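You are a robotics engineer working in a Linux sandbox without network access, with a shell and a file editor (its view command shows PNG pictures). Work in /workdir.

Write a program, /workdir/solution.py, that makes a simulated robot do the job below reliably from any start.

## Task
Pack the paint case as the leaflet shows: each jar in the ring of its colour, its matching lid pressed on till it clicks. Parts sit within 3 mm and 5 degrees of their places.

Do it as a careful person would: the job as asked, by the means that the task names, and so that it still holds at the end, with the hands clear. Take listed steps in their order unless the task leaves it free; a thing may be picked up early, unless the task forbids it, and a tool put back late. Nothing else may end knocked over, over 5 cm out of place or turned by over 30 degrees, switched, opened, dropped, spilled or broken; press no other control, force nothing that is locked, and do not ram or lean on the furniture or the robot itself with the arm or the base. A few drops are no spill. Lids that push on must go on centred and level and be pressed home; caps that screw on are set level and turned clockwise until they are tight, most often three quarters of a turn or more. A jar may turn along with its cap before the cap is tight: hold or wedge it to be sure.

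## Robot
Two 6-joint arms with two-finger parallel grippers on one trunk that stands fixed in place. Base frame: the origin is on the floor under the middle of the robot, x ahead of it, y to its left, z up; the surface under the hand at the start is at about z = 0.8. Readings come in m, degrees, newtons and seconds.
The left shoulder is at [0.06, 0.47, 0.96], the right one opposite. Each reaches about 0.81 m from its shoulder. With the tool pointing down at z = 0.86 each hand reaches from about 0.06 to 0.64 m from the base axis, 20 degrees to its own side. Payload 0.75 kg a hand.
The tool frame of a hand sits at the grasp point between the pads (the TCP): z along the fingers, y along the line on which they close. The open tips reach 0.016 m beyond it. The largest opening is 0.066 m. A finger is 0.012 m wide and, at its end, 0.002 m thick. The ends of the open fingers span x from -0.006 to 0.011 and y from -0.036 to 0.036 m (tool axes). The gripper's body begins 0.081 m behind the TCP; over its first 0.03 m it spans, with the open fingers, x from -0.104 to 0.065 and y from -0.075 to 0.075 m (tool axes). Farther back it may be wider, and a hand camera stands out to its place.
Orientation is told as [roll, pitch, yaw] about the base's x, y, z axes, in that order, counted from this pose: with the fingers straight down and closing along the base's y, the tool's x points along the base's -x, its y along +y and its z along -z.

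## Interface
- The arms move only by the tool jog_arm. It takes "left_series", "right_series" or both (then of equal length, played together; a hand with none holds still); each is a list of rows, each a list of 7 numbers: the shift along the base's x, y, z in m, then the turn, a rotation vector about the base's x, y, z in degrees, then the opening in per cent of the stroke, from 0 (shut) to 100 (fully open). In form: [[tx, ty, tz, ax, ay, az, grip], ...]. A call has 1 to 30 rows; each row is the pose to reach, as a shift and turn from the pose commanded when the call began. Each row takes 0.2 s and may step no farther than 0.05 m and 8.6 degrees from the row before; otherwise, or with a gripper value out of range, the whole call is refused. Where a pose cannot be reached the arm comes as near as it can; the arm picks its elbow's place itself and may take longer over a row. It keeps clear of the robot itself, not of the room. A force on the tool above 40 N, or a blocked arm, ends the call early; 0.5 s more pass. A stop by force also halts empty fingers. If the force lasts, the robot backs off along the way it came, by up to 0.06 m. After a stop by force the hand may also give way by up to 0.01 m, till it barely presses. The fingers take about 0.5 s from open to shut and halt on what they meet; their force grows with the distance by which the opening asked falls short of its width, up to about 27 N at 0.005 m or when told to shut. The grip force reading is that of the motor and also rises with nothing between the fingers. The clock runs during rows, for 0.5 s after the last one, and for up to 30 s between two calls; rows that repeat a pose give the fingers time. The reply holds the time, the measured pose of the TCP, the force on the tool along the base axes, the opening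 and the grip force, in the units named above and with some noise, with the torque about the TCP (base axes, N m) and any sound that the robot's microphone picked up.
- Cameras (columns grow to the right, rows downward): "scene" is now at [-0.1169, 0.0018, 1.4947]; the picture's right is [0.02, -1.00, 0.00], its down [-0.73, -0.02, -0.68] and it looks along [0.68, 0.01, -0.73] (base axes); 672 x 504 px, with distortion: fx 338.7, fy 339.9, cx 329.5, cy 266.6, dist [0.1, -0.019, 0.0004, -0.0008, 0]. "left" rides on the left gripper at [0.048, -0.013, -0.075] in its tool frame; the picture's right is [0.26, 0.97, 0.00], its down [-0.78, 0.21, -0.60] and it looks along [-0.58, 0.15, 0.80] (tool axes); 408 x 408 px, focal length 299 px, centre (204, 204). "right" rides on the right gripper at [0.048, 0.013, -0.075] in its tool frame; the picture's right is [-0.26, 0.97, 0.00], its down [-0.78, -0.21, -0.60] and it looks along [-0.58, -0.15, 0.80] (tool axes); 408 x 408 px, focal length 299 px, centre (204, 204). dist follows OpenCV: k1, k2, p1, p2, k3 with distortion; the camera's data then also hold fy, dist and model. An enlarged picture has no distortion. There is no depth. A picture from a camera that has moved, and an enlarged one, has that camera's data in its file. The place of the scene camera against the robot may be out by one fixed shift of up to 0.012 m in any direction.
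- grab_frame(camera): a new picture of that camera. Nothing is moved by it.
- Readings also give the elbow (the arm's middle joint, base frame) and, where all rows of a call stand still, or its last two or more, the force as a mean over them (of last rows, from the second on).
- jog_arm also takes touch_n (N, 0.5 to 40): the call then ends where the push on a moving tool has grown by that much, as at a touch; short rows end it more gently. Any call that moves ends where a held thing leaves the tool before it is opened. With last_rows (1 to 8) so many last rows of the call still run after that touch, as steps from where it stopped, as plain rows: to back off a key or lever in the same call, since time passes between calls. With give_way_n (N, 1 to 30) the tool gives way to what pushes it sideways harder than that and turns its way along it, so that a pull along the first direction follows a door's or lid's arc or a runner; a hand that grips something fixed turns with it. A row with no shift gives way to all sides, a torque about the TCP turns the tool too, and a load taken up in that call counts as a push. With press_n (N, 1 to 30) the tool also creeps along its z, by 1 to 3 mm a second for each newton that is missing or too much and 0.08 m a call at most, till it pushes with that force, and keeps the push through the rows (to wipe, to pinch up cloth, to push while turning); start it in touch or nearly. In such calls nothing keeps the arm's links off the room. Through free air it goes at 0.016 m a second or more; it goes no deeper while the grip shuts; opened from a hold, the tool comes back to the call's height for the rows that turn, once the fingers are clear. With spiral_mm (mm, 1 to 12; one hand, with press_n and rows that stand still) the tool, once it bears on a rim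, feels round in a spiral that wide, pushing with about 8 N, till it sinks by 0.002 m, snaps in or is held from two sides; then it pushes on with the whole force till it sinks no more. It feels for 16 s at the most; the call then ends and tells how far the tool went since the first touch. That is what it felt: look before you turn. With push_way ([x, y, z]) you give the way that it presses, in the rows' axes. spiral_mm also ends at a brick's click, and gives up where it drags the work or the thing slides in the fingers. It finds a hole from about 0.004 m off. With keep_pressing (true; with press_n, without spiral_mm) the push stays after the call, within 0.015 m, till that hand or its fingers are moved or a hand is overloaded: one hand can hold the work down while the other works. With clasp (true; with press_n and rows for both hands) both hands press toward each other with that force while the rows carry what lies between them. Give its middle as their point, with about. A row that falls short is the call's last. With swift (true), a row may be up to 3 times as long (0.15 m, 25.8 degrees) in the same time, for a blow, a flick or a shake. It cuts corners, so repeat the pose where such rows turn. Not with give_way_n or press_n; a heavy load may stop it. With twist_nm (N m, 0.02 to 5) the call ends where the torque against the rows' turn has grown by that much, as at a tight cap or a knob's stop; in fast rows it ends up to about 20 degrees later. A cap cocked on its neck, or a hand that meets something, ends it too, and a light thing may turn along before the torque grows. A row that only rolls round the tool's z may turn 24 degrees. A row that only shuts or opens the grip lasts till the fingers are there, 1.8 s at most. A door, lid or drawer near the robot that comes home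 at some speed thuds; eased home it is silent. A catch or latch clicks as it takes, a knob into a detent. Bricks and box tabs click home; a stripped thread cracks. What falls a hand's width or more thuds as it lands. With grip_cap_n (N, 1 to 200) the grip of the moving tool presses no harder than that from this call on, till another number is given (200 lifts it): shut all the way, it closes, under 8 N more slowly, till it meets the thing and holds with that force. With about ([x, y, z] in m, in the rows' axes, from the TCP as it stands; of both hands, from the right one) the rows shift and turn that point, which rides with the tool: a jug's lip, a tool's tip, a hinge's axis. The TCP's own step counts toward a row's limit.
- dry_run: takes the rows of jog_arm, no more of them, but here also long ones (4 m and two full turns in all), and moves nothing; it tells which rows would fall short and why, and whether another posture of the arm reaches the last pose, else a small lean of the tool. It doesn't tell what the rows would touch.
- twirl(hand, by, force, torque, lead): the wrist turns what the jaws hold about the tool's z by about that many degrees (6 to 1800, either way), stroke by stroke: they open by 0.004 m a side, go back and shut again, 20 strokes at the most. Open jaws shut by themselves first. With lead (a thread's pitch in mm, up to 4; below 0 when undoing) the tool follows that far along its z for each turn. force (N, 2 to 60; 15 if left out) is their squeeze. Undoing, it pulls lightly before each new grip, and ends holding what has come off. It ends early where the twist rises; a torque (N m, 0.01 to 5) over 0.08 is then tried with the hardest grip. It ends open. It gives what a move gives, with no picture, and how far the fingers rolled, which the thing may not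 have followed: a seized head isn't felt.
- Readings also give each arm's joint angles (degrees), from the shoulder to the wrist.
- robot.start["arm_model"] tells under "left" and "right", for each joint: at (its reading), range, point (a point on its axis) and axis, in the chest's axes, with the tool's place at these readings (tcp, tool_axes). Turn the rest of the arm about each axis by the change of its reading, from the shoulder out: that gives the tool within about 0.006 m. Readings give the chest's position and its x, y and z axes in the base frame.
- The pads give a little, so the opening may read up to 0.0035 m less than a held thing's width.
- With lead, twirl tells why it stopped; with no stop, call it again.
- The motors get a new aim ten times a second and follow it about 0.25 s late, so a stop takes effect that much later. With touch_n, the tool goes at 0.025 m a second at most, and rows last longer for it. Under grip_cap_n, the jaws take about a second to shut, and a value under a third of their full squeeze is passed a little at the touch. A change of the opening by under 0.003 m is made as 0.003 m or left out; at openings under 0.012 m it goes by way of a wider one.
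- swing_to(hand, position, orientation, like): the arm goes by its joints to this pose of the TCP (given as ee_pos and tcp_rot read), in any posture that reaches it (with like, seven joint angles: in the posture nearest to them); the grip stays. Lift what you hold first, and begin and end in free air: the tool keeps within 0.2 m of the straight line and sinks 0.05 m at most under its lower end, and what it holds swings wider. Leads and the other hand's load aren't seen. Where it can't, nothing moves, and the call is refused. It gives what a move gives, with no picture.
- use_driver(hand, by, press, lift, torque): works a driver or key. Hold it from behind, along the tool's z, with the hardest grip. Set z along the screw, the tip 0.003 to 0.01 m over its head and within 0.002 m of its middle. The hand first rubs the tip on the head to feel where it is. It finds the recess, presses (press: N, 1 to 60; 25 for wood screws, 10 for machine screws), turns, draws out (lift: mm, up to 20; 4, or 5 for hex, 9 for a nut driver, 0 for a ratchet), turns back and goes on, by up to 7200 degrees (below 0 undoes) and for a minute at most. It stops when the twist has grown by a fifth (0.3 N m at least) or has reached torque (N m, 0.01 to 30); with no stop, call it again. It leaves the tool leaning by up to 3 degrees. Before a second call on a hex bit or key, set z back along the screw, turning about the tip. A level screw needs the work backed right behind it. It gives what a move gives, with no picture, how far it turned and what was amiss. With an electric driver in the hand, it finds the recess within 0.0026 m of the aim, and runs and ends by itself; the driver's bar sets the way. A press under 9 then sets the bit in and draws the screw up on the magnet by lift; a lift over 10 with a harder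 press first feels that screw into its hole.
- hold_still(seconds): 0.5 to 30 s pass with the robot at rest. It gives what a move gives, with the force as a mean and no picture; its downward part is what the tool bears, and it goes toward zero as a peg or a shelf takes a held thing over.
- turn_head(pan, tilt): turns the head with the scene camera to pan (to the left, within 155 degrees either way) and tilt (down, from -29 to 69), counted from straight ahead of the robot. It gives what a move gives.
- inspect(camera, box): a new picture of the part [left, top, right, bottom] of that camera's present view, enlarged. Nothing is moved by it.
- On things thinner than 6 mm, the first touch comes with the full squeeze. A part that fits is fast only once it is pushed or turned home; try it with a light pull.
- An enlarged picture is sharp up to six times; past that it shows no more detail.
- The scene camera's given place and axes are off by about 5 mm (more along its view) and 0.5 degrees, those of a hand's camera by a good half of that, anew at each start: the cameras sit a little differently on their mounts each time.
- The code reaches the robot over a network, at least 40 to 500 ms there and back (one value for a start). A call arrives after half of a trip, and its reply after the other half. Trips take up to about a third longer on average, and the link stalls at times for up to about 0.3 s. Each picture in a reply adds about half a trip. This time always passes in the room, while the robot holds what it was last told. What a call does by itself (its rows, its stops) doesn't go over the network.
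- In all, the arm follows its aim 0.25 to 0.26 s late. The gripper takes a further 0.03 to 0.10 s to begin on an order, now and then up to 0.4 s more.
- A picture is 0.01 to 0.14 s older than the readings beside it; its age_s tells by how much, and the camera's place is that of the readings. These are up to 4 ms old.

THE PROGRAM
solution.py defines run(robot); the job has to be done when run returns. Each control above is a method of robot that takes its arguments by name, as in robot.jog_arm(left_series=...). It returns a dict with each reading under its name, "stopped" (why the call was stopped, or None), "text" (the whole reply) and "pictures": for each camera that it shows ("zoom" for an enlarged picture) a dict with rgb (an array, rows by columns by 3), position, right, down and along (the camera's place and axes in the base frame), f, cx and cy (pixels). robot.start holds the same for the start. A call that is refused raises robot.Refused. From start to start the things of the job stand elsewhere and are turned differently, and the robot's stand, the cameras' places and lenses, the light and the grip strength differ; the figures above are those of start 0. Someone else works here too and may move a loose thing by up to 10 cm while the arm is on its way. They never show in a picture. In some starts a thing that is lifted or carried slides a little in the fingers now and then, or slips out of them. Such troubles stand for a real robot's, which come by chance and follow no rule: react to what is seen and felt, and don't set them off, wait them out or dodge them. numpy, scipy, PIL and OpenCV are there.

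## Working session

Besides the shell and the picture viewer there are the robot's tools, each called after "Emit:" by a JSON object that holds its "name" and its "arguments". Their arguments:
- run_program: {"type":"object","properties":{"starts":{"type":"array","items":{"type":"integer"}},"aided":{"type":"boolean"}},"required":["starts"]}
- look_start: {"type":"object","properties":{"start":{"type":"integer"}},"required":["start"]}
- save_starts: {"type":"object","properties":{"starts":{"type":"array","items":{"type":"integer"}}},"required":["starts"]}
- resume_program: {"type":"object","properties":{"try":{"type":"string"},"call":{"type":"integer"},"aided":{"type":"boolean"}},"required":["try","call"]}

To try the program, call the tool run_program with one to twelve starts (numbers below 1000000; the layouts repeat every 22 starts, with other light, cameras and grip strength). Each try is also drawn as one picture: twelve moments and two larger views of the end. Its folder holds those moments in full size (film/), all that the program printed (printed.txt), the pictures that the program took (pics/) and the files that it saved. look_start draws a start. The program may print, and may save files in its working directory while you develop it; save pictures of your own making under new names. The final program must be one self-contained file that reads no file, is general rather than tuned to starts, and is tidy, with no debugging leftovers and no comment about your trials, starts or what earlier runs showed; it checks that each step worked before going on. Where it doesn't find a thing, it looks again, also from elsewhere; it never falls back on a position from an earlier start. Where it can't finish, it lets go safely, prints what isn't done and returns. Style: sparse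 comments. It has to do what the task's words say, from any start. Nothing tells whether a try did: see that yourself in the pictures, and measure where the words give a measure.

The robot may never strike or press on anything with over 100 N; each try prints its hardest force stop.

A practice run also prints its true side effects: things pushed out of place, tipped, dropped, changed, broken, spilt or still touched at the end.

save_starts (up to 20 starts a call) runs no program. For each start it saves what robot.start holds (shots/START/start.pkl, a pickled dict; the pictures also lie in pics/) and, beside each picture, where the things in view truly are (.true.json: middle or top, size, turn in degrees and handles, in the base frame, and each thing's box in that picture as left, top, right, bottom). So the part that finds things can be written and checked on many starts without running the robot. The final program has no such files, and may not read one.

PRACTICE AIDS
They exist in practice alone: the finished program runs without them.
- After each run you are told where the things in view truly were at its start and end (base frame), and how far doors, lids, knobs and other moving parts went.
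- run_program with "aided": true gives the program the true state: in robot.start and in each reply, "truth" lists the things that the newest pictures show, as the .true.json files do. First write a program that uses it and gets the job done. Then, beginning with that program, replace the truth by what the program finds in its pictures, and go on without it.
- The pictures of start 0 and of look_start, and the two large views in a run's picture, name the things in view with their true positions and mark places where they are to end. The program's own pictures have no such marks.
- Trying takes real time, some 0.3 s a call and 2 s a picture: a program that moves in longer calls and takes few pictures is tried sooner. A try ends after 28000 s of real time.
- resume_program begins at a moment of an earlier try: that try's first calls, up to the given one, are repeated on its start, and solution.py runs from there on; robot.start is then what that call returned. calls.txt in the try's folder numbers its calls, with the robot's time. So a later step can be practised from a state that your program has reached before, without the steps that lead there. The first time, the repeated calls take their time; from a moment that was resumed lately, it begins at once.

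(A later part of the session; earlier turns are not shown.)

```bash
cd /workdir; cat src/h_plan* src/g_find*
```

```text
# ---------------------------------------------------------------- planning

NEVER, BLOCKED, HANDOVER, CROWDED, RELAY = 1e3, 70, 8, 6, 3
TAKE, LET_GO, PASSING = 6 * MM, 4 * MM, 28 * MM
LEANS = np.array([0] + [sign * a for a in (8, 16, 24, 32, 40, 48, 56, 70, 80, 90, 100, 112) for sign in (1, -1)]) * DEG


class Terrain:
    """The heights of what stands on the table, widened by three margins."""
    CELL, LAYER, CORNER, CELLS = 2 * MM, 15 * MM, np.array([0, -.9]), np.array([480, 900])

    def __init__(self, clouds):
        z = np.zeros(self.CELLS, np.float32)
        for X in clouds:
            np.maximum.at(z, self.cell(X), X[:, 2])
        self.tight, self.wide, self.far = (
            cv2.dilate(z, cv2.getStructuringElement(cv2.MORPH_ELLIPSE if n > 3 else cv2.MORPH_RECT, (n, n)))
            for n in (3, 9, 25))

    def cell(self, X):
        ij = ((X[..., :2] - self.CORNER) / self.CELL).astype(int)
        return tuple(np.moveaxis(np.clip(ij, 0, self.CELLS - 1), -1, 0))

    def depth(self):
        """For each layer of height, how far sideways a cell lies inside what stands there."""
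        return np.array([cv2.distanceTransform((self.wide > TABLE + k * self.LAYER).astype(np.uint8), cv2.DIST_L2, 3)
                         for k in range(8)]) * self.CELL

    def shortfall(self, X):
        """How much higher these points would have to be to clear all that stands near them."""
        return (np.maximum(self.far[self.cell(X)], TABLE + .03) - X[..., 2]).max()

    def cost(self, T, width, ground):
        """How badly the gripper crowds things at these poses."""
        P = hand_points(width)
        X = P @ T[:, :3, :3].transpose(0, 2, 1) + T[:, None, :3, 3]
        cell, z, body = self.cell(X), X[..., 2], P[:, 2] < -.065
        hard = np.where(body, self.wide[cell] + 3 * MM, self.tight[cell]) - z
        layer = np.clip((z - TABLE) / self.LAYER, 0, 7).astype(int)
        hard = np.minimum(hard, self.depth[(layer, *cell)] - 5 * MM * ~body)
        soft = np.where(body, self.far[cell] + 12 * MM, self.wide[cell] + 2 * MM) - z
        low = (ground + np.where(body, 12 * MM, 1 * MM) - z).max(1)
        return (ramp(soft.max(1), 0, 10 * MM) * 1.5 + ramp(low, -1.5 * MM, 0) * .3 + (low > 0) * NEVER
                + (hard.max(1) > 0) * (CROWDED + 1000 * hard.max(1)))


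def strain(arm, T):
    """How awkward these tool poses are for an arm."""
    q, span = arm.solve(T)
    inside = ((q > RANGES[:, 0] + 5 * DEG) & (q < RANGES[:, 1] - 5 * DEG)).all(-1)
    ok = inside & (span < STRETCH - .002) & (span > .22) & (q[..., 4] > 10 * DEG) & (abs(q[..., 3]) < 130 * DEG)
    lean = np.arccos(np.clip(-T[..., 2, 2], -1, 1))
    return (NEVER * ~ok + 1.5 * ramp(span, .545, STRETCH) ** 2 + 2 * ramp(q[..., 4], 35 * DEG, 10 * DEG) ** 2
            + .3 * (q[..., 5] / np.pi) ** 2 + (q[..., 5] / np.pi) ** 8 + .4 * (lean / (30 * DEG)) ** 2)


def backed(T, distance):
    return shifted(T, -T[..., :3, 2] * distance)


def spins(thing):
    n = thing.turns or 36
    return np.array([pose(rz(2 * np.pi * k / n)) for k in range(n)])


def levelled(thing, B):
    """A round thing's pose, turned about its axis so that its y lies level."""
    return B if thing.turns or tilt(B) < DEG else B @ pose(rz(heading(B[2])))


def ground_under(thing, B):
    """How high the wood beside a resting thing may be: one that leans does so on a board's edge."""
    lowest = carry(B, thing.shape.cloud)[:, 2].min()
    if thing.kind == 'divider':
        return min(lowest, TABLE + BOARD) - 2 * MM
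    return lowest + (BOARD - MM) * (tilt(B) > 7 * DEG)


class Grasp:
    """A way to hold a thing, but for a turn about the thing's axis."""

    def __init__(self, along, height, width, penalty, lean, frame):
        R = pointing(0, lean)
        self.tool = frame @ pose(R, np.array([along, 0, height]) * MM - R @ PINCH)
        self.width = width * MM
        self.cost = penalty + .3 * min(abs(lean) / (30 * DEG), 2) ** 2


def ease(arm, T, opening, terrain, ground):
    """The cost of bringing the gripper to each of these poses."""
    cost = np.maximum(strain(arm, T), strain(arm, raised(backed(T, 25 * MM), 20 * MM)) - .5) + 3 * T[..., 2, 1] ** 2
    ok = cost < NEVER
    if ok.any():
        cost[ok] += terrain.cost(T[ok], min(opening, OPEN), ground)
    return cost


def reluctance(thing, T):
    """The cost of turning the tool in a way that has gone wrong with this thing before."""
    return sum(1.2 * ramp((T[..., :3, :3] * S[:3, :3]).sum((-2, -1)), 2.2, 3) for S in thing.shunned[-3:])


def rate(arm, thing, B, margin, terrain):
    """The cost of each grasp, in each of its spins, of a thing that rests at B; and the tool's poses."""
    tools = levelled(thing, B) @ spins(thing) @ np.array([g.tool for g in thing.grips])[:, None]
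    widths, costs = np.array([g.width for g in thing.grips]), np.zeros(tools.shape[:2])
    for width in set(widths):
        costs[widths == width] = ease(arm, tools[widths == width], width + 2 * margin, terrain, ground_under(thing, B))
    return costs + reluctance(thing, tools), tools


def best_stop(arm, stops, terrain):
    """Of some poses with their tolls, the cheapest for the thing as it is held: its cost, number and spin."""
    thing = arm.load
    opening, total = arm.width + 2 * LET_GO, np.zeros((len(stops), len(spins(thing))))
    for k, (B, toll) in enumerate(stops):
        T = B @ spins(thing) @ inv(thing.value)
        total[k] = toll + reluctance(thing, T) + ease(arm, T, opening, terrain, ground_under(thing, B) - 1.5 * MM)
    stop, spin = np.unravel_index(total.argmin(), total.shape)
    return total.min(), stop, spins(thing)[spin]


class Route:
    """The cheapest way for a thing to the first of some stops; at the others it may be set down and taken anew."""

    def __init__(self, arms, thing, stops, terrain):
        self.arms, self.thing, self.stops, self.terrain = arms, thing, stops, terrain
        self.own = np.array([g.cost for g in thing.grips])
        rates = np.array([[rate(arm, thing, B, LET_GO, terrain)[0].min(1) for arm in arms] for B, _ in stops])
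        tolls = np.array([toll for _, toll in stops])
        self.resting = np.where(np.arange(len(stops)) == 0, 0, np.inf)
        for _ in range(4):
            self.held = (rates + self.resting[:, None, None]).min(0)
            self.resting[1:] = (tolls + (rates + self.own + self.held).min((1, 2)))[1:]
        self.by_hand = (self.own + self.held).min() + HANDOVER if thing.kind == 'divider' else np.inf
        self.held = np.minimum(self.held, self.by_hand)

    def start(self):
        """The cost of the whole way from where the thing rests, the arm that takes it and the grasp's number."""
        total = self.own + self.held + [rate(arm, self.thing, self.thing.pose, TAKE, self.terrain)[0].min(1)
                                        for arm in self.arms]
        a, g = np.unravel_index(total.argmin(), total.shape)
        return total.min(), self.arms[a], g

    def next_stop(self, arm):
        return best_stop(arm, [(B, rest) for (B, _), rest in zip(self.stops, self.resting)], self.terrain)

    def meeting(self, giver, taker):
        """A pose in the air at which the thing can change hands, and the taker's tool in the thing's frame."""
        thing, hold = self.thing, inv(self.thing.value)
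        places = np.array([pose(rz(yaw * DEG) @ ry(pitch * DEG) @ rx(roll * DEG), (x, y, TABLE + .19))
                           for yaw in range(0, 360, 15) for pitch in (-15, 0, 15) for roll in (-45, -25, 0, 25, 45)
                           for x in (.32, .4) for y in (-.05, .05)])
        giving = ease(giver, places @ hold, OPEN, self.terrain, TABLE + .1)
        places, giving = places[giving < CROWDED], giving[giving < CROWDED]
        hand, found = KDTree(carry(hold, hand_points(giver.width + 2 * TAKE))), []
        for grasp, onward in zip(thing.grips, self.own + self.held[self.arms.index(taker)]):
            for tool in spins(thing) @ grasp.tool:
                clear = hand.query(carry(tool, hand_points(PASSING)))[0].min()
                if clear > 24 * MM and grasp.width < PASSING:
                    costs = (giving + ease(taker, places @ tool, PASSING, self.terrain, TABLE + .1)
                             + reluctance(thing, places @ tool) + onward + 2 * ramp(clear, 45 * MM, 24 * MM))
                    found += [(costs[k], places[k], tool) for k in np.argsort(costs)[:1] if costs[k] < BLOCKED]
        if not found:
            raise Trouble(f'the {thing.name} cannot be handed over')
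        return min(found, key=lambda f: f[0])[1:]


# ---------------------------------------------------------------- finding things

def find_rings(pic, eye):
    """The pose of the case that best puts its six rings on rings of their colours."""
    step = 3 * MM
    x, y = np.meshgrid(np.arange(.15, .8, step), np.arange(-.6, .6, step), indexing='ij')
    hsv = pic.colour(pic.project(carry(inv(eye), np.stack([x, y, 0 * x + TABLE + INSERT * MM], -1))))
    ring = abs(np.hypot(*np.mgrid[-10:11, -10:11]) * step - 22 * MM) < 3 * MM
    kernel = ring / ring.sum() - ~ring / (~ring).sum()
    maps = {c: cv2.filter2D(likeness(hsv, PAINT[c]), -1, kernel) for c in RINGS}
    found = []
    for yaw in np.arange(0, 360, 2) * DEG:
        total = sum(np.roll(maps[c], -np.rint(rz(yaw)[:2, :2] @ at * MM / step).astype(int), (0, 1))
                    for c, at in RINGS.items())
        found.append((total.max(), yaw, total.argmax()))
    _, yaw, k = max(found)
    return pose(rz(yaw), (x.flat[k], y.flat[k], TABLE))


def postures(thing, yaw):
    """The ways in which a thing may rest, in groups of equal lean; the first group is for a rough search."""
    step = 8 * MM / thing.shape.radius
    if not thing.grips:
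        return 2 * [[rz(yaw + a) for a in ([0] if thing.shape.round else np.arange(-3, 4) * step)]]
    turns = np.arange(0, 2 * np.pi / thing.turns, step) if thing.turns else [0]
    upright = [rz(a) for a in turns]
    if thing.kind == 'divider':
        if thing.home is None:
            return [upright, upright]
        fallen = [[rz(a) @ rx(lean * DEG) for a in np.arange(0, 2 * np.pi, step / 2)] for lean in (20, 40, 66, 90)]
        return [upright + fallen[-1][:len(fallen[-1]) // 2:2], upright] + fallen
    leans = [(20, 6, upright), (52, 8, upright[:1]), (90, 12, upright[:1])][:2 if thing.kind == 'lid' else 3]
    fallen = [[rz(2 * np.pi * k / n) @ rx(lean * DEG) @ R for k in range(n) for R in spun] for lean, n, spun in leans]
    return [upright + sum(fallen, [])[-12::3], upright] + fallen


def resting(shape, R, xy, ground):
    """The pose of a shape turned by R, with its middle over xy and its lowest point on the ground."""
    return pose(R, np.r_[xy - (R @ shape.middle)[:2], ground - (shape.cloud @ R[2]).min()])


class Search:
    """Slides templates of a shape over a picture, in which what is accounted for counts little."""

    def __init__(self, pic, eye, shape, taken, stray, ground):
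        self.pic, self.eye, self.shape, self.stray, self.ground = pic, eye, shape, stray, ground
        paints = [cv2.GaussianBlur(likeness(pic.coarse, p), (0, 0), 1) for p in shape.paints]
        self.maps = np.array(paints + pic.ridges)
        self.maps[:len(paints), taken], self.maps[len(paints):, taken] = .28, .15
        self.sight = Sight(pic, shape, eye[2, :3])

    def seeds(self, places):
        """The places around which there is enough of the shape's paint."""
        skin = self.shape.patches[self.shape.patches[:, 5] > -.5]
        paint = self.maps[np.bincount(np.searchsorted(self.shape.paints, skin[:, 6]), skin[:, 7]).argmax()]
        paint = cv2.dilate(cv2.GaussianBlur(paint, (0, 0), 5), np.ones((51, 51), np.uint8))
        X = carry(inv(self.eye), np.c_[places, np.full(len(places), TABLE + self.shape.middle[2])])
        uv = self.pic.project(X)
        return places[self.pic.holds(uv) & (X[:, 2] > .05) & (sample(paint, uv / 2) > .3)]

    def match(self, R, xy, reach):
        """The best score of a posture within reach of a place, and its pose."""
        pic, shape = self.pic, self.shape
        T = inv(self.eye) @ resting(shape, R, xy, self.ground(xy))
        E, edge, normal = self.sight.outline(T, 90)
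        skin, paint, weight = self.sight.skin(T, 70)
        if len(E) < 20 or len(skin) < 10:
            return 0.0, self.eye @ T
        outer = (E[:, 10] == OUTSIDE) * E[:, 11] * np.isin(E[:, 9], shape.paints)
        way = np.rint(np.arctan2(normal[:, 1], normal[:, 0]) * 8 / np.pi).astype(int) % 8
        layer = np.r_[np.searchsorted(shape.paints, np.r_[paint, E[:, 9] * (outer > 0)]), len(shape.paints) + way]
        weight = np.r_[weight / weight.sum(), -.5 * outer / (outer.sum() + 1e-9), 2.5 * E[:, 11] / E[:, 11].sum()]
        centre = carry(T, shape.middle)
        n = int(reach * pic.f / centre[2] / 4) + 1
        steps = np.arange(-n, n + 1) * 2
        j, i = (np.clip(np.rint(v / 2).astype(int)[:, None] + steps, 0, size - 1)
                for v, size in zip(np.r_[skin, edge + normal * 6, edge].T, self.maps.shape[:0:-1]))
        score = np.tensordot(weight, self.maps[layer[:, None, None], i[:, :, None], j[:, None]], 1)
        row, column = np.unravel_index(score.argmax(), score.shape)
        ray = self.eye[:3, :3] @ pic.ray(pic.project(centre) + 2 * steps[[column, row]])
        way = self.eye[:3, :3] @ centre
        B = shifted(self.eye @ T, ray * way[2] / ray[2] - way)
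        return float(score.max()) - 3 * self.stray(B), B

    def candidates(self, places, few, *groups):
        def best(Rs, xy, reach):
            return max((self.match(R, xy, reach) for R in Rs), key=lambda m: m[0])

        spots, rough = [], [best(few, xy, 44 * MM) for xy in self.seeds(places)]
        for _, T in sorted(rough, key=lambda m: -m[0]):
            xy = carry(T, self.shape.middle)[:2]
            if len(spots) < 5 and all(np.linalg.norm(xy - other) > 20 * MM for other in spots):
                spots.append(xy)
        spots += [xy + (dx, 0) for xy in spots[:1] for dx in (-.033, .033)]
        found = sorted((best(Rs, xy, 18 * MM) for xy in spots for Rs in groups), key=lambda m: -m[0])
        return [T for score, T in found[:7] if score > found[0][0] - .8]
```

```bash
cd /workdir; cat src/f_arm* src/e_belief* src/c_models*; sed -n 300,312p src/j_job*
```

```text
# ---------------------------------------------------------------- arms

DOWN = np.diag([-1.0, 1.0, -1.0])
RANGES = np.array([(-175, 175), (-104, 70), (2, 178), (-175, 175), (-105, 126), (-175, 175)]) * DEG
UPPER, FORE, WRIST = np.hypot(.06, .3), .3, .1997
CROOK = np.arctan2(.06, .3)
STRETCH = .597
OPEN = .066
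STIFFNESS = np.array([43, 265, 227, 22, 37, 10])
FLEX = spread(.4 * MM, .2 * DEG)


def pointing(yaw, lean=0.0):
    return rz(yaw) @ ry(-lean) @ DOWN


def chain(side, q):
    """The frames of the six joints and the tool's."""
    steps = ((rz(side * q[0]), (.06, -.47 * side, .96)), (ry(q[1]), (0, 0, 0)), (ry(q[2]), (.06, 0, .3)),
             (rz(side * q[3]), (0, 0, FORE)), (ry(q[4]), (0, 0, 0)), (rz(side * q[5]), (0, 0, 0)),
             (None, (0, 0, WRIST)))
    return list(itertools.accumulate((pose(*step) for step in steps), np.matmul))


def solve(side, T):
    """Joint angles for tool poses, elbow up and wrist bent down, and the span from shoulder to wrist."""
    R = T[..., :3, :3]
    x, y, h = np.moveaxis(T[..., :3, 3] - WRIST * R[..., 2] - (.06, -.47 * side, .96), -1, 0)
    waist, span = np.arctan2(y, x), np.sqrt(x ** 2 + y ** 2 + h ** 2)
    reach = np.minimum(span, STRETCH + .006)
    bend = np.arccos(np.clip((reach ** 2 - UPPER ** 2 - FORE ** 2) / (2 * UPPER * FORE), -1, 1))
    upper = np.arccos(np.clip(h / reach, -1, 1)) - np.arctan2(FORE * np.sin(bend), UPPER + FORE * np.cos(bend))
    cw, sw, cp, sp = np.cos(waist), np.sin(waist), np.cos(upper + bend), np.sin(upper + bend)
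    back = np.stack([cw * cp, sw * cp, -sp, -sw, cw, 0 * cw, cw * sp, sw * sp, cp], -1).reshape(R.shape)
    M = back @ R
    return np.stack([side * waist, upper - CROOK, bend + CROOK, side * np.arctan2(M[..., 1, 2], M[..., 0, 2]),
                     np.arccos(np.clip(M[..., 2, 2], -1, 1)), side * np.arctan2(M[..., 2, 1], -M[..., 2, 0])], -1), span


class Arm:
    """One arm. Joint angles are as read; poses are where the tool is believed truly to be."""

    def __init__(self, robot, name, belief):
        self.robot, self.name, self.belief = robot, name, belief
        self.side = -1 if name == 'left' else 1
        self.base = Part(belief, np.eye(4), spread(1 * MM, .1 * DEG))
        self.errors = Part(belief, np.eye(4), spread(1.5 * DEG, 1.5 * DEG))
        self.flex = Part(belief, np.eye(4), FLEX)
        self.q, self.width, self.grip = None, OPEN, OPEN
        self.load, self.hold, self.tries, self.clicked = None, None, 0, False
        self.read(robot.start)
        mount = inv(chain(self.side, self.q)[-1]) @ camera_pose(robot.start['pictures'][name])
        self.mount = Part(belief, mount, spread(np.array([2, 2, 4]) * MM, .3 * DEG))
        self.band = np.array([.07, .75, .35, .15, .14, .05]) * DEG
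        self.slack, self.aim = np.zeros(6), self.q

    def read(self, reply):
        roll, pitch, yaw = np.array(reply[self.name + '_tcp_rot']) * DEG
        self.width = reply[self.name + '_width']
        self.clicked |= any(sound in reply.get('text', '') for sound in ('snap', 'click'))
        self.note(pose(rz(yaw) @ ry(pitch) @ rx(roll) @ DOWN, reply[self.name + '_ee_pos']))

    def note(self, reading):
        q = solve(self.side, reading)[0]
        if self.q is not None:
            moved = np.linalg.norm(q - self.q) / DEG
            keep = np.exp(-moved / 40)
            self.flex.value = twist(untwist(self.flex.value) * keep)
            self.flex.fade(keep, FLEX * (1 - keep ** 2))
            self.errors.loosen(.008 * DEG * moved ** .5, .008 * DEG * moved ** .5)
        self.q = q

    def links(self, q):
        return [self.base.value @ F for F in chain(self.side, q + untwist(self.errors.value))]

    def at(self, q):
        return self.links(q)[-1] @ self.flex.value

    @property
    def pose(self):
        return self.at(self.q)

    def frame(self):
        *joints, T = self.links(self.q)
        J = self.base.after(self.belief.origin())[1]
        axes = np.array([F[:3, 1] if i in (1, 2, 4) else F[:3, 2] * self.side for i, F in enumerate(joints)])
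        J[:, self.errors.span] = np.c_[np.cross([F[:3, 3] for F in joints], axes), axes].T
        return self.flex.after((T, J))

    def solve(self, T):
        q, span = solve(self.side, inv(self.base.value) @ T @ inv(self.flex.value))
        return q - untwist(self.errors.value), span

    def line(self, A, B, step):
        n = int(np.ceil(max(gap(A, B)[0] / step, gap(A, B)[1] / (200 * step), 1)))
        return list(self.solve(np.array([between(A, B, (k + 1) / n) for k in range(n)]))[0])

    def jog(self, aims):
        """Commands joint angles, a row each; returns the reply of the last call made."""
        reply = None
        for first in range(0, len(aims), 30):
            start, rows = chain(self.side, self.aim)[-1], []
            for q in aims[first:first + 30]:
                T = chain(self.side, q)[-1]
                rows.append(np.r_[T[:3, 3] - start[:3, 3], rotvec(T[:3, :3] @ start[:3, :3].T) / DEG,
                                  np.clip(100 * self.grip / OPEN, 0, 100)].tolist())
            reply = self.robot.jog_arm(**{self.name + '_series': rows})
            self.aim = q
            self.read(reply)
            if reply['stopped']:
                self.anchor(0 * self.slack)
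                break
        return reply

    def anchor(self, slack):
        self.slack, self.aim = slack, self.q + slack

    def follow(self, path, free=True):
        """Leads the joints along a path, each ahead by its friction. In free air, a miss is put down to the aim."""
        aims, last, before = [], self.aim - self.slack, self.aim
        gain = .6 + .4 * ramp(np.linalg.norm(path[-1] - last), 0, 20 * DEG)
        for q in path:
            self.slack = np.clip(self.slack + 8 * (q - last), -self.band, self.band)
            shift, turn = gap(*(chain(self.side, a)[-1] for a in (before, q + self.slack)))
            n = int(np.ceil(max(shift / .042, turn / (7.5 * DEG), 1)))
            aims += [before + (q + self.slack - before) * (k + 1) / n for k in range(n)]
            last, before = q, aims[-1]
        reply = self.jog(aims)
        if reply['stopped']:
            raise Trouble(f'the {self.name} arm was stopped: {reply["stopped"]}')
        if free:
            self.aim = self.aim + gain * (self.q + self.slack - self.aim)

    def straight(self, T, step=10 * MM, free=True):
        self.follow(self.line(self.at(self.aim - self.slack), T, step), free)

    def run_up(self, T, way, length):
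        """A path to a pose along a way, which draws back first so that each joint arrives from a known side."""
        start = shifted(T, -way * length)
        first, q = self.solve(start)[0], self.solve(T)[0]
        sign = np.where(q - first + [0, .1 * DEG, 0, 0, 0, 0] < 0, -1, 1)
        back = first - sign * np.array([.3, .25, .3, .6, .6, .6]) * DEG
        return [back, back, first] + self.line(start, T, max(2.5 * MM, length / 6))

    def give(self, force):
        """How far the joints' aims must lead for the tool to press straight down with this force."""
        J = self.frame()[1][:, self.errors.span]
        torque = -force * (J[:3] + np.cross(J[3:].T, carry(self.pose, PINCH)).T)[2]
        return torque / STIFFNESS + np.clip(4 * torque / STIFFNESS, -self.band, self.band)

    def squeeze(self, width):
        self.grip = np.clip(width, 0, OPEN)
        self.jog([self.aim] * 2)

    def grips(self, width):
        """Shuts the fingers on a thing of this width and tells if they have met one."""
        self.squeeze(width - 10 * MM)
        return abs(self.width + 1.2 * MM - width) <= 3 * MM

    def screens(self, own):
        """The shapes by which the arm hides things, from its own camera or from another."""
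        links, T = self.links(self.q), self.pose
        bones = [pose(aligning(UP, unit(links[i + 1][:3, 3] - links[i][:3, 3])), links[i][:3, 3]) for i in (1, 2)]
        return [(finger_shape(self.width), T, -.8 * MM)] + (
            [] if own else [(HAND_SHAPE, T, -3 * MM)] + [(LINK_SHAPE, B, 0) for B in bones])


# ---------------------------------------------------------------- what is believed

class Belief:
    """One Kalman filter over the errors of the cameras, the arms and the things, six numbers each."""
    SIZE = 6 * 32

    def __init__(self):
        self.P = np.zeros((self.SIZE, self.SIZE))
        self.parts = []

    def origin(self):
        return np.eye(4), np.zeros((6, self.SIZE))

    def relate(self, eye, body):
        """The pose of one frame in another, and how its twist depends on the errors."""
        H = adjoint(inv(body[0])) @ (body[1] - eye[1])
        return inv(eye[0]) @ body[0], H, H @ self.P @ H.T + 1e-12 * np.eye(6)

    def learn(self, H, S, d, info, floor):
        blur = np.linalg.inv(np.eye(6) + info @ floor)
        prior = np.linalg.inv(S)
        after = np.linalg.inv(prior + blur @ info)
        K = self.P @ H.T @ prior
        change = K @ after @ blur @ (prior + info) @ d
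        self.P -= K @ (S - after) @ K.T
        self.P = (self.P + self.P.T) / 2
        for part in self.parts:
            part.value = part.value @ twist(change[part.span])


class Part:
    """An uncertain pose within a belief. A frame is a pose with its Jacobian."""

    def __init__(self, belief, value, cov):
        self.belief, self.span = belief, slice(6 * len(belief.parts), 6 * len(belief.parts) + 6)
        belief.parts.append(self)
        self.value = None
        self.reset(value, cov)

    def fade(self, keep, cov):
        P = self.belief.P
        P[self.span] *= keep
        P[:, self.span] *= keep
        P[self.span, self.span] += cov

    def reset(self, value, cov):
        self.value = value
        self.fade(0, cov)

    def loosen(self, shift, turn):
        self.fade(1, spread(shift, turn))

    def after(self, frame):
        T, J = frame[0] @ self.value, frame[1].copy()
        J[:, self.span] += adjoint(T)
        return T, J


class Thing(Part):
    """A loose thing. Its pose is kept relative to its holder: a hand, the case, or nothing."""

    def __init__(self, belief, name, shape, turns=0, grips=()):
        super().__init__(belief, None, np.zeros((6, 6)))
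        self.name, self.shape, self.grips, self.turns = name, shape, grips, turns
        self.kind = name.split()[-1] if ' ' in name else 'tool' if grips else name
        self.value, self.holder, self.known = np.eye(4), None, False
        self.checked, self.fast, self.home = False, False, None
        self.last, self.hints, self.refuted, self.shunned, self.bumps = None, [], [], [], []

    def frame(self):
        return self.after(self.holder.frame() if self.holder else self.belief.origin())

    @property
    def pose(self):
        return (self.holder.pose if self.holder else np.eye(4)) @ self.value

    @property
    def upright(self):
        return tilt(self.pose) < (15 if self.kind == 'divider' else 6) * DEG

    def put(self, T, cov, holder=None):
        self.holder, self.known = holder, True
        self.reset(inv(holder.pose) @ T if holder else T, cov)

    def forget(self, refuted=False):
        self.last, self.hints, self.holder, self.known = self.pose[:2, 3], [], None, False
        if refuted:
            self.refuted.append(self.last)


# The case's frame: x along it toward the compartments, y away from its label; in mm.
RIM, FLOOR, INSERT, GROOVE = 35, 9, 24.5, 3.6
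RINGS = {'white': (-120, 32), 'yellow': (-62, 32), 'red': (-4, 32),
         'green': (-120, -32), 'blue': (-62, -32), 'black': (-4, -32)}
BAYS = {'muller': (62, 35), 'bottle': (124, 35), 'cup': (62, -35), 'soap': (124, -35)}
CROSSING = 93


def case_shape():
    s = Shape(2.5 * MM)
    X, Y, Z = np.eye(3)
    for colour, at in RINGS.items():
        s.lathe([(27, INSERT, 'grey', 1, 0), (25, INSERT, colour, 1, 1), (19.2, INSERT, 'any', 0, 0),
                 (18.6, INSERT)], at, solid=False)
    s.block((-160, -75, 0), (160, 75, FLOOR)).block((-152, -67, 0), (26, 67, INSERT))
    s.block((-160, -75, 0), (-152, 75, RIM)).block((26, -67, 0), (30, 67, RIM)).block((156, -75, 0), (160, 75, RIM))
    for v in (-1, 1):
        s.block((-160, min(71 * v, 75 * v), 0), (160, max(71 * v, 75 * v), RIM))
        s.line((-160, 75 * v, RIM), (160, 75 * v, RIM), Z, Y * v, 'beech')
        s.line((160 * v, -75, RIM), (160 * v, 75, RIM), Z, X * v, 'beech')
        s.line((-152, 67 * v, INSERT), (26, 67 * v, INSERT), Z, -Y * v, 'grey', 'beech', .5, convex=False)
        s.line((-150, 67 * v, RIM), (24, 67 * v, RIM), Z, -Y * v, 'beech')
        s.line((-63 + 89 * v, -65, RIM), (-63 + 89 * v, 65, RIM), Z, -X * v, 'beech')
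        for w in (-1, 1):
            s.line((160 * w, 75 * v, 2), (160 * w, 75 * v, RIM), X * w, Y * v, 'beech', weight=.3)
            u0, u1, far = CROSSING + GROOVE * w, CROSSING + 59 * w, 160 if w > 0 else -160
            s.block((min(u0, far), min(67 * v, 71 * v), 0), (max(u0, far), max(67 * v, 71 * v), RIM))
            s.line((u0, 67 * v, RIM), (u1, 67 * v, RIM), Z, -Y * v, 'beech')
            s.line((u0, 67 * v, FLOOR), (u1, 67 * v, FLOOR), Z, -Y * v, 'beech', weight=.5, convex=False)
            s.line((u0, 67 * v, RIM), (u0, 71 * v, RIM), Z, -X * w, 'beech')
            s.line((u0, 67 * v, FLOOR + 2), (u0, 67 * v, RIM), -Y * v, -X * w, 'beech', weight=.5)
            v0, v1, u2 = GROOVE * v, 67 * v, CROSSING + 63 * w
            s.block((min(u1, u2), min(v0, v1), 0), (max(u1, u2), max(v0, v1), RIM))
            s.line((u1, v0, RIM), (u1, v1, RIM), Z, -X * w, 'beech')
            s.line((u1, v0, FLOOR), (u1, v1, FLOOR), Z, -X * w, 'beech', weight=.5, convex=False)
            s.line((u1, v0, RIM), (u2, v0, RIM), Z, -Y * v, 'beech')
            s.line((u1, v0, FLOOR + 2), (u1, v0, RIM), -X * w, -Y * v, 'beech', weight=.5)
    return s.done()


def divider_shape(length, paint, top, notch_up):
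    s = Shape()
    X, Y, Z = np.eye(3)
    h, t, notch, face = length / 2, 2.82, 3.9, 1 if notch_up else -1
    mouth, back = 20 + 20 * face, 20 - 20 * face
    s.block((-notch, -t, min(20, back)), (notch, t, max(20, back)), paint)
    for u in (-1, 1):
        s.block((min(u * notch, u * h), -t, 0), (max(u * notch, u * h), t, 40), paint)
        s.line((-h, t * u, back), (h, t * u, back), -Z * face, Y * u, paint)
        s.line((-notch, t * u, 20), (notch, t * u, 20), Z * face, Y * u, paint)
        s.line((u * h, -t, back), (u * h, t, back), -Z * face, X * u, paint)
        s.line((u * h, -t, mouth), (u * h, t, mouth), Z * face, X * u, paint)
        s.line((u * notch, -t, mouth), (u * notch, t, mouth), Z * face, -X * u, paint)
        for v in (-1, 1):
            s.line((u * notch, t * v, mouth), (u * h, t * v, mouth), Z * face, Y * v, paint)
            s.line((u * h, t * v, 0), (u * h, t * v, 40), X * u, Y * v, paint, weight=.4)
            s.line((u * notch, t * v, 20), (u * notch, t * v, mouth), -X * u, Y * v, paint, weight=.4)
    return s.done().topped(top)


def jar_shape(c):
    return Shape().lathe([(0, 0, c, 1, 0), (17, 0, c, .3, 0), (17.9, 1, c, .4, 0), (17.9, 36, c, 1, 0),
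                          (16.1, 37.9, 'neck', 1, 1), (16.1, 45.5, 'neck', 1, 0), (15.6, 46, 'neck', 1, 0),
                          (13.7, 46, c, 1, .3 if c == 'white' else 1), (0, 46)]).done()


def lid_shape(c):
    top = {'yellow': 'lemon', 'black': 'jet'}.get(c, c)
    return Shape().lathe([(0, 0, c, 1, 0), (18.85, 0, c, .4, .5), (18.85, 11.6, c, 1, .1), (18, 12.6, top, 1, .65),
                          (0, 12.6)]).done()


def muller_shape():
    return Shape().lathe([(r, z, 'teal', 1, 0) for r, z in (
        (0, 0), (21.3, 0), (22.6, 1.5), (22.6, 11.4), (11, 26.9), (11, 52.2), (13.8, 57.7), (14.6, 62), (13.7, 66.5),
        (11.5, 70.8), (8, 73.1), (0, 73.1))]).done()


def bottle_shape():
    body = [(0, 0, .5), (20, 0, .3), (21.4, 2, .4), (21.2, 50, 1), (19.9, 54, 1), (15.6, 60, 1), (9, 66, 1)]
    return Shape().lathe([(r, z, 'amber', trust, 0) for r, z, trust in body] + [
        (9, 70, 'black', 1, 0), (10.8, 70, 'black', 1, 1), (10.8, 85.2, 'black', 1, 0), (9.8, 86.2, 'black', 1, 0),
        (0, 86.2)]).done()


def cup_shape():
    return Shape().lathe([(0, 0, 'china', 1, 0), (20.5, 0, 'china', .6, 0), (21.5, 1.5, 'china', .7, 0),
                          (23, 55, 'white', 1, 1), (20, 55, 'any', 1, 1), (19.9, 50)]).done()


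def soap_shape():
    return Shape(rounding=2.8 * MM).block((-21, -21, 0), (21, 21, 58), 'pink', edges=True).done()


def mill_shape():
    return Shape(4 * MM).lathe([(0, 0, 'pine', 1, 0), (64, 0, 'pine', 1, 0), (64, 12, 'pine', 1, 0),
                                (40, 12.1, 'any', 0, 0), (40, 36, 'any', 0, 0), (57.5, 45, 'white', 1, 0),
                                (33, 45.1, 'any', 0, 0), (32, 80, 'any', 0, 0), (28, 80.1, 'any', 0, 0),
                                (28, 112, 'amber', .5, 0), (16, 112.1, 'any', 0, 0), (16, 170, 'any', 0, 0),
                                (0, 170)]).done()


def rack_shape():
    s = Shape(5 * MM)
    for k in range(6):
        s.block((-119, -97 + 34.5 * k, 90), (119, -75.5 + 34.5 * k, 100), 'slat', edges=True)
    for u in (-112, 98):
        s.block((u, -97, 0), (u + 14, 97, 90), 'slat', edges=True)
    return s.done()


# A finger in the tool's frame, y counted from its pad: rows of z, least and most x, least and most y.
FINGER = np.array([(16, -1.2, 8.6, 0, 1.7), (-35, -19.5, 19.5, 4, 23.5)])
KNUCKLE = np.array([(-37, -18, 20, 5, 24), (-45, -20, 26, 6, 28), (-56, -21, 27, 6, 29), (-80, -21, 20, 6, 29)])
HAND = [((-32, -75, -104), (34, 75, -79)), ((34, -26, -98), (66, 26, -70)), ((-112, -24, -140), (-55, 24, -86)),
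        ((-55, -26, -215), (34, 26, -104))]
PINCH, FINGERTIP = np.array([3.7, 0, 11]) * MM, np.array([3.7, 0, 16]) * MM


def corners(rows, side, width):
    return np.array([(x, side * (width / MM / 2 + y), z) for z, *rest in rows for x in rest[:2] for y in rest[2:]])


def finger_shape(width):
    s = Shape()
    for side in (-1, 1):
        s.hull(corners(FINGER, side, width)).hull(corners(KNUCKLE, side, width))
        b, _, a, c, B, D, A, C = corners([FINGER[0], (-35, -19.1, 19.2, 4.8, 22.8)], side, width)
        inward, near, far = np.array([0, -side, 0]), unit(np.cross(A - a, C - a)), unit(np.cross(B - b, D - b))
        near, far, out = near * np.sign(near[0]), -far * np.sign(far[0]), unit(np.cross(C - c, D - c))
        s.line(c, C, near, out * np.sign(out[1]) * side, 'black').line(b, B, far, inward, 'black')
        s.line(a, b, UP, inward, 'black').line(a, c, UP, near, 'black')
    return s.done()


def solid(boxes):
    s = Shape(6 * MM)
    for lo, hi in boxes:
        s.block(lo, hi, 'black', edges=True)
    return s.done()


HAND_SHAPE = solid(HAND)
LINK_SHAPE = solid([((-35, -35, -20), (35, 35, 320))])


def hand_points(width):
    """Points on the outside of the gripper, the fingertips' first."""
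    rows = [FINGER[0] + (FINGER[1] - FINGER[0]) * s for s in (0, .1, .22, .36, .52, .74, 1)] + list(KNUCKLE[1:3])
    rings = [corners([row], side, width) for row in rows for side in (-1, 1)]
    rings += [(ring + ring[[1, 3, 0, 2]]) / 2 for ring in rings[4:]]
    faces = [np.array(list(itertools.product(*(np.linspace(a, b, int((b - a) / 18) + 2) for a, b in zip(lo, hi)))))
             for lo, hi in HAND]
    faces = [f[(f[:, 2] == hi[2]) | ((f[:, 0] == lo[0]) | (f[:, 0] == hi[0])) & (abs(f[:, 1]) == hi[1])]
             for f, (lo, hi) in zip(faces, HAND)]
    return np.vstack(rings + faces) * MM
        """Tells if the held divider's notch is where it is believed to be; if not, puts the belief right."""
        thing, lead = arm.load, 0
        for pic in self.hand_picture(arm), self.scene_picture(carry(thing.pose, thing.shape.middle), .09):
            thing.fade(1, self.slip(thing) * .3 ** 2)
            self.observe(pic, thing)
            T = inv(self.eye(pic)[0]) @ thing.pose
            sight = self.sight(pic, thing, T)
            lead += sight.notched(T) - sight.notched(overturned(thing.shape, T))
            note(self, 'notch', thing, arm, lead)
        if lead < 0:
            thing.put(overturned(thing.shape, thing.pose), spread(1 * MM, 1.2 * DEG), arm)
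        return lead >= 0
```

```bash
cd /workdir; cat src/d_vision*
```

```text
# ---------------------------------------------------------------- pictures

def camera_pose(shot):
    U, _, V = np.linalg.svd(np.array([shot['right'], shot['down'], shot['along']], float).T)
    return pose(U @ V, shot['position'])


def sample(image, uv):
    uv = (uv - .5).astype(np.float32)
    flat = uv.reshape(-1, 1, 2) if uv.ndim == 2 else uv
    out = cv2.remap(image, flat, None, cv2.INTER_LINEAR, borderMode=cv2.BORDER_REPLICATE)
    return out[:, 0] if uv.ndim == 2 else out


def slopes(image):
    """How the light changes to the right and downward."""
    light = np.sqrt(image + .03)
    return [cv2.Sobel(light, cv2.CV_32F, *way, scale=1 / 8) for way in ((1, 0), (0, 1))]


def edginess(rgb):
    """At half size, how much an image shows an edge across each of eight directions."""
    dx, dy = slopes(rgb)
    xx, xy, yy = ((a * b).sum(2) for a, b in ((dx, dx), (dx, dy), (dy, dy)))
    angles = np.arange(8, dtype=np.float32) * np.pi / 8
    across = (c * c * xx + 2 * c * s * xy + s * s * yy for c, s in zip(np.cos(angles), np.sin(angles)))
    return np.array([cv2.dilate(g / (g + .018 ** 2) * (xx + yy < 1.2 * g), None)[::2, ::2] for g in across])


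def developed(rgb, gain):
    """Balanced colours from 0 to about 1. Where warm colours are burnt out, the red that was lost is made good."""
    rgb = (rgb / 255).astype(np.float32)
    red, green, blue = np.moveaxis(rgb, -1, 0)
    red += .35 * np.maximum(green - blue, 0) * ramp(red, .94, .99) * ramp(green, .75, .95)
    return rgb * (gain + (gain.max() - gain) * ramp(rgb.min(2, keepdims=True), .85, .98)).astype(np.float32)


def stitch(shots, gain):
    """Joins pictures of one camera at one scale and one exposure; gives the whole, its focal length and centre."""
    f = float(np.median([s['f'] for s in shots]))
    boxes = np.array([(np.r_[0, 0, s['rgb'].shape[1::-1]] - 2 * [s['cx'], s['cy']]) * f / s['f'] for s in shots])
    corner = boxes[:, :2].min(0)
    size = tuple(round(v) for v in boxes[:, 2:].max(0) - corner)
    whole, filled, tile = np.zeros(size[::-1] + (3,), np.float32), np.zeros(size[::-1], bool), None
    middles = (boxes[:, :2] + boxes[:, 2:]) / 2 - corner
    for i in np.argsort(np.linalg.norm(middles - np.array(size) / 2, axis=1)):
        s, k = shots[i], f / shots[i]['f']
        M = np.c_[np.eye(2) * k, (.5 - np.array([s['cx'], s['cy']])) * k - corner - .5]
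        tile = cv2.warpAffine(developed(s['rgb'], gain), M, size, dst=tile)
        area = cv2.warpAffine(np.ones(s['rgb'].shape[:2], np.float32), M, size) > .999
        shared = area & filled
        if shared.sum() > 200:
            tile *= whole[shared].mean() / tile[shared].mean()
        np.copyto(whole, tile, where=(area & ~filled)[..., None])
        filled |= area
    return whole, f, -corner


class Picture:
    """An undistorted picture, made of one shot or more; arm is the arm that carries its camera, if any."""

    def __init__(self, shots, gain, arm=None):
        self.shots, self.arm = shots, arm
        rgb, self.f, self.centre = stitch(shots, gain)
        self.rgb = cv2.GaussianBlur(rgb, (0, 0), .8, dst=rgb)
        self.size = np.array(self.rgb.shape[1::-1])
        self.coarse = cv2.cvtColor(self.rgb[::2, ::2].copy(), cv2.COLOR_RGB2HSV)

    def project(self, X):
        return X[..., :2] / np.maximum(X[..., 2:], 1e-3) * self.f + self.centre

    def ray(self, uv):
        d = (np.asarray(uv) - self.centre) / self.f
        return unit(np.concatenate([d, np.ones(d.shape[:-1] + (1,))], -1))

    def holds(self, uv, margin=3):
        return ((uv > margin) & (uv < self.size - margin)).all(-1)

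    def colour(self, uv):
        ij = np.clip(uv.astype(int), 0, self.size - 1)
        rgb = self.rgb[ij[..., 1], ij[..., 0]]
        return cv2.cvtColor(rgb.reshape(1, -1, 3), cv2.COLOR_RGB2HSV).reshape(rgb.shape) if rgb.size else rgb

    def gradient(self, uv):
        """The slopes of the light at these pixels, as a mean over their first axis."""
        left, top = corner = np.clip(uv.min((0, 1, 2)).astype(int) - 3, 0, self.size - 3)
        right, bottom = np.maximum(uv.max((0, 1, 2)).astype(int) + 4, corner + 3)
        return [sum(sample(g, at - corner) for at in uv) / len(uv) for g in slopes(self.rgb[top:bottom, left:right])]

    def ridges(self):
        """Edginess against that of the surroundings. It is worked out in bands, to spare memory."""
        bands = [edginess(self.rgb[max(top - 2, 0):top + 66])[:, int(top > 0):][:, :32]
                 for top in range(0, self.size[1], 64)]
        return [cv2.GaussianBlur(m, (0, 0), 1.2) - cv2.GaussianBlur(m, (0, 0), 8) for m in map(np.vstack, zip(*bands))]

    def thumbnail(self):
        return np.log(self.rgb[::2, ::2] + .05), self.f, self.centre

    def unchanged(self, earlier, f, centre):
        """At half size, where the picture agrees with the thumbnail of an earlier one from the same place."""
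        now, k = self.thumbnail()[0], self.f / f
        M = np.c_[np.eye(2) * k, (self.centre - k * centre) / 2]
        earlier = cv2.warpAffine(earlier, M, now.shape[1::-1], borderMode=cv2.BORDER_REPLICATE)
        now -= np.median(now - earlier)
        now -= cv2.blur(np.clip(now - earlier, -.1, .1), (81, 81))
        beyond = np.maximum(now - cv2.dilate(earlier, None), cv2.erode(earlier, None) - now).max(2)
        return cv2.dilate(cv2.GaussianBlur(beyond.clip(0, .1), (0, 0), 1.5), None, iterations=4) < .035

    def blend(self, uv):
        return cv2.cvtColor(sample(self.rgb, uv), cv2.COLOR_RGB2HSV)


class Sight:
    """A shape as one picture should show it. Poses are in the camera's frame."""

    def __init__(self, pic, shape, up, screens=()):
        self.pic, self.shape, self.up, self.screens = pic, shape, up, screens

    def seen(self, T, P):
        X = carry(T, P)
        ok = (X[:, 2] > .02) & self.pic.holds(self.pic.project(X))
        ok[ok] = ~self.shape.hides(P[ok], inv(T)[:3, 3], .4 * MM)
        for shape, S, slack in self.screens:
            back = inv(S)
            ok[ok] = ~shape.hides(carry(back, X[ok]), back[:3, 3], slack)
        return ok

    def outline(self, T, most=500):
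        """The edge samples in view, their pixels, and their outward normals in the picture."""
        E = self.shape.edges(inv(T)[:3, 3])
        E = E[self.seen(T, E[:, :3])]
        E[:, 9] = self.lit(T, E[:, 9], np.cross(E[:, 3:6], E[:, 6:9]))
        uv = self.pic.project(carry(T, E[:, :3]))
        along, inward = (self.pic.project(carry(T, E[:, :3] + E[:, k:k + 3] * 1e-4)) - uv for k in (3, 6))
        normal = unit(along[:, ::-1] * [1, -1])
        normal *= np.where((normal * inward).sum(1) > 0, -1, 1)[:, None]
        scale = np.linalg.norm(along, axis=1) * self.shape.pitch / 1e-4
        E[:, 11] *= np.minimum(scale / 2.5, 1)
        keep = slice(None) if len(E) <= most else np.linspace(0, len(E) - 1, most).astype(int)
        return E[keep], uv[keep], normal[keep]

    def skin(self, T, most=600):
        S = self.shape.patches
        facing = (S[:, 3:6] * unit(inv(T)[:3, 3] - S[:, :3])).sum(1)
        keep = np.flatnonzero(facing > .15)[:most]
        S, facing = S[keep], facing[keep]
        ok = self.seen(T, S[:, :3])
        return self.pic.project(carry(T, S[ok, :3])), self.lit(T, S[ok, 6], S[ok, 3:6]), S[ok, 7] * facing[ok]

    def lit(self, T, paint, normal):
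        """Birch is paler where it faces the light from above."""
        level = abs(normal @ T[:3, :3].T @ self.up) > .6
        return np.where(level & (paint == PAINT['birch']), PAINT['lit birch'], paint).astype(int)

    def jacobian(self, T, P, normal):
        X = carry(T, P)
        row = np.c_[normal, -(normal * X[:, :2]).sum(1) / X[:, 2]] * self.pic.f / X[:, 2:] @ T[:3, :3]
        return np.c_[row, np.cross(P, row)]

    def candidates(self, T, E, uv, normal, reach):
        """The likeliest edges along each normal: their offsets in pixels and their merit."""
        pic = self.pic
        t = np.arange(-np.ceil(reach) - 1, np.ceil(reach) + 1.1, .5)
        across, along = normal[:, None], normal[:, None, ::-1] * [1, -1]
        pts = uv[:, None] + across * t[:, None]
        dx, dy = pic.gradient(np.array([pts + along * k for k in (-1.2, 0, 1.2)]))
        slope = dx * across[..., :1] + dy * across[..., 1:]
        g = np.linalg.norm(slope, axis=2)
        askew = np.linalg.norm(dx * along[..., :1] + dy * along[..., 1:], axis=2)
        inside, outside = E[:, 9:10].astype(int), E[:, 10:11].astype(int)
        within, beyond = pic.blend(pts - across * 1.8), pic.blend(pts + across * 1.8)
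        fits = np.maximum(likeness(within, inside), likeness(pic.blend(pts - across * 3.5), inside) * .8)
        merit = g ** 2 / (g ** 2 + .012 ** 2) * ramp(askew / (g + 1e-6), .9, .35) * (.3 + .7 * fits)
        merit *= np.where(outside == OUTSIDE, 1 - .3 * likeness(beyond, inside), .3 + .7 * likeness(beyond, outside))
        # Of two faces of one stuff, the one that looks upward is the brighter.
        step = (E[:, 12:15] @ T[:3, :3].T @ self.up)[:, None]
        alike = (inside == outside) | (np.maximum(inside, outside) == PAINT['lit birch'])
        merit *= np.where(alike & (abs(step) > .4) & (slope.sum(2) * step > 0), .15, 1)
        merit *= .5 + .5 * g / (cv2.dilate(g.astype(np.float32), np.ones((1, 13), np.uint8)) + 1e-6)
        a, b, c = g[:, :-2], g[:, 1:-1], g[:, 2:]
        merit = (merit * pic.holds(pts, 2))[:, 1:-1] * ((b > a) & (b >= c))
        where = t[1:-1] + .25 * (a - c) / np.minimum(a - 2 * b + c, -1e-9)
        best = np.argsort(-merit, axis=1)[:, :2 + int(reach / 4)]
        merit = np.take_along_axis(merit, best, 1)
        return np.take_along_axis(where, best, 1) * (merit > 0), merit

    def doubt(self, T, cov):
        """How many pixels the shape may lie from where it is expected."""
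        P = np.repeat(self.shape.cloud[::40], 2, 0)
        P = P[self.pic.holds(self.pic.project(carry(T, P)), -60) & (carry(T, P)[:, 2] > .02)]
        J = self.jacobian(T, P, np.tile(np.eye(2), (len(P) // 2, 1)))
        return np.sqrt(np.percentile(np.einsum('ni,ij,nj->n', J, cov, J), 80)) if len(P) else 0.0

    def hunt(self, T0, cov):
        """A rough twist of T0 that lays the shape on its colours."""
        rng, pic, S = np.random.default_rng(0), self.pic, self.shape.patches
        S = S[(S[:, 3:6] * unit(inv(T0)[:3, 3] - S[:, :3])).sum(1) > .2][:300]
        paints, index = np.unique(S[:, 6].astype(int), return_inverse=True)
        paint_maps = [m - np.sqrt(m.mean()) * .5 for m in (likeness(pic.coarse, paint) for paint in paints)]
        root, doubt = np.linalg.cholesky(cov).T, self.doubt(T0, cov)

        def cover(steps, maps):
            uv = pic.project(carry(T0, S[:, :3] + steps[:, None, :3] + np.cross(steps[:, None, 3:], S[:, :3])))
            ij = np.clip(uv.astype(int), 0, pic.size - 1) // 2
            return (maps[index, ij[..., 1], ij[..., 0]] * pic.holds(uv)) @ S[:, 7] / S[:, 7].sum()

        steps = rng.standard_normal((3000, 6)) @ root * 1.3
        for scale in (.4, .25, .15, .08, .04, 0):
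            blurred = np.array([cv2.GaussianBlur(m, (0, 0), .7 + doubt * scale / 3) for m in paint_maps])
            score = np.concatenate([cover(some, blurred) for some in np.split(steps, len(steps) // 200)])
            score -= .001 * ((steps @ np.linalg.inv(root)) ** 2).sum(1)
            best = steps[np.argsort(-score)[:20]]
            steps = np.repeat(best, 40, 0) + rng.standard_normal((800, 6)) @ root * scale
        return best[0]

    def fit(self, T0, cov, start=None, widest=22):
        """The twist of T0 that best lays the shape on the picture, its information, and the share confirmed."""
        prior = np.linalg.inv(cov)
        d = np.zeros(6) if start is None else start
        for stage in range(4):
            T = T0 @ twist(d)
            E, uv, normal = self.outline(T, 500 if stage else 260)
            if len(E) < 15:
                return d, np.zeros((6, 6)), 0.0
            J, weight = self.jacobian(T, E[:, :3], normal), E[:, 11]
            doubt = np.sqrt(np.percentile(np.einsum('ni,ij,nj->n', J, cov, J), 80))
            reach = np.clip(2.7 * doubt + 1, 3, widest) if stage == 0 else (4, 2.5, 2)[stage - 1]
            where, merit = self.candidates(T, E, uv, normal, reach)
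            trust = min(1, 24 / weight.sum())
            steps = np.zeros((1, 6))

            def votes(sigma):
                return merit * np.exp(-.5 * ((where - (steps @ J.T)[..., None]) / sigma) ** 2)

            def worth(sigma):
                return (np.log(votes(sigma).sum(2) + .08) @ weight * trust
                        - .5 * np.einsum('ki,ij,kj->k', d + steps, prior, d + steps))

            sigmas = (1.2, .8, .6) if stage == 1 else (.7, .5, .5)
            if stage == 0:
                rng = np.random.default_rng(0)
                steps = rng.standard_normal((int(60 + 25 * reach), 6)) @ np.linalg.cholesky(cov).T
                steps *= np.linspace(0, 1.4, len(steps))[:, None] ** .5
                wide = max(1.2, reach / 5)
                steps = steps[np.argsort(-worth(wide))[:14]]
                sigmas = np.geomspace(wide, 1, 7)
            for sigma in sigmas:
                v = votes(sigma)
                v /= v.sum(2, keepdims=True) + .08
                w = weight * trust / sigma ** 2
                info = np.einsum('kn,ni,nj->kij', v.sum(2) * w, J, J, optimize=True)
                steps = np.linalg.solve(info + prior, (((v * where).sum(2) * w) @ J - d @ prior)[..., None])[..., 0]
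            best = int(np.argmax(worth(sigmas[-1])))
            d = untwist(twist(d) @ twist(steps[best]))
        blur = np.hypot(.25, .12 * MM * self.pic.f / np.linalg.norm(T[:3, 3]))
        share = np.minimum(votes(.9)[0].sum(1) / .5, 1) @ weight / weight.sum()
        return d, info[0] * (.5 / blur) ** 2 * .6, float(share)

    def locate(self, T, cov, far=12, asides=()):
        """Like fit; the shape is also sought at shifts along its y and, if it may be far pixels off, by its colours."""
        doubt = self.doubt(T, cov)
        starts = [np.r_[0, y, 0, 0, 0, 0] for y in asides] + ([self.hunt(T, cov)] if doubt > far else [])
        fits = [self.fit(T, cov, start) for start in [None] + starts]
        if doubt > 3:
            fits = [self.fit(T, cov, d, widest=4) for d, _, _ in fits]
        return max(fits, key=lambda f: f[2] * self.painted(T @ twist(f[0])) ** .5)

    def spilt(self, T):
        """The share of the outline beyond which the shape's colour goes on."""
        E, uv, normal = self.outline(T)
        outer = (E[:, 10] == OUTSIDE) & (E[:, 9] != PAINT['any'])
        return likeness(self.pic.colour(uv + 6 * normal), E[:, 9].astype(int)) @ outer / (outer.sum() + 1e-9)

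    def reversed(self, T):
        """How much a vessel seems to lie end for end: a mouth has shade in it, and a bottom is evenly lit."""
        facing = unit(inv(T)[:3, 3] - self.shape.middle)[2]
        disc = np.mgrid[-1:1:15j, -1:1:15j].reshape(2, -1).T
        disc = disc[np.hypot(*disc.T) <= 1] * self.shape.hi[0] * .72
        uv = self.pic.project(carry(T, np.c_[disc, np.full(len(disc), self.shape.hi[2] * (facing > 0))]))
        dark, bright = np.percentile(self.pic.colour(uv)[:, 2], [8, 92])
        even = ramp(dark / (bright + 1e-6), .55, .8)
        return ramp(abs(facing), .1, .3) * (even if facing > 0 else 1 - even)

    def notched(self, T):
        """How much of a divider's notch shows as edges."""
        E, uv, normal = self.outline(T, 9999)
        notch = (abs(E[:, 0]) < 4 * MM) & (abs(E[:, 5]) > .9)
        if not notch.any():
            return 0.0
        return self.candidates(T, E[notch], uv[notch], normal[notch], 2)[1].max(1) @ E[notch, 11]

    def painted(self, T, shaded=False):
        """The share of the skin in view that has its colour; in the shade, it may be half as bright."""
        uv, paint, weight = self.skin(T)
        hsv = self.pic.colour(uv)
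        return max(float(likeness(hsv * [1, 1, gain], paint) @ weight / (weight.sum() + 1e-9))
                   for gain in (1, 2)[:1 + shaded])
```

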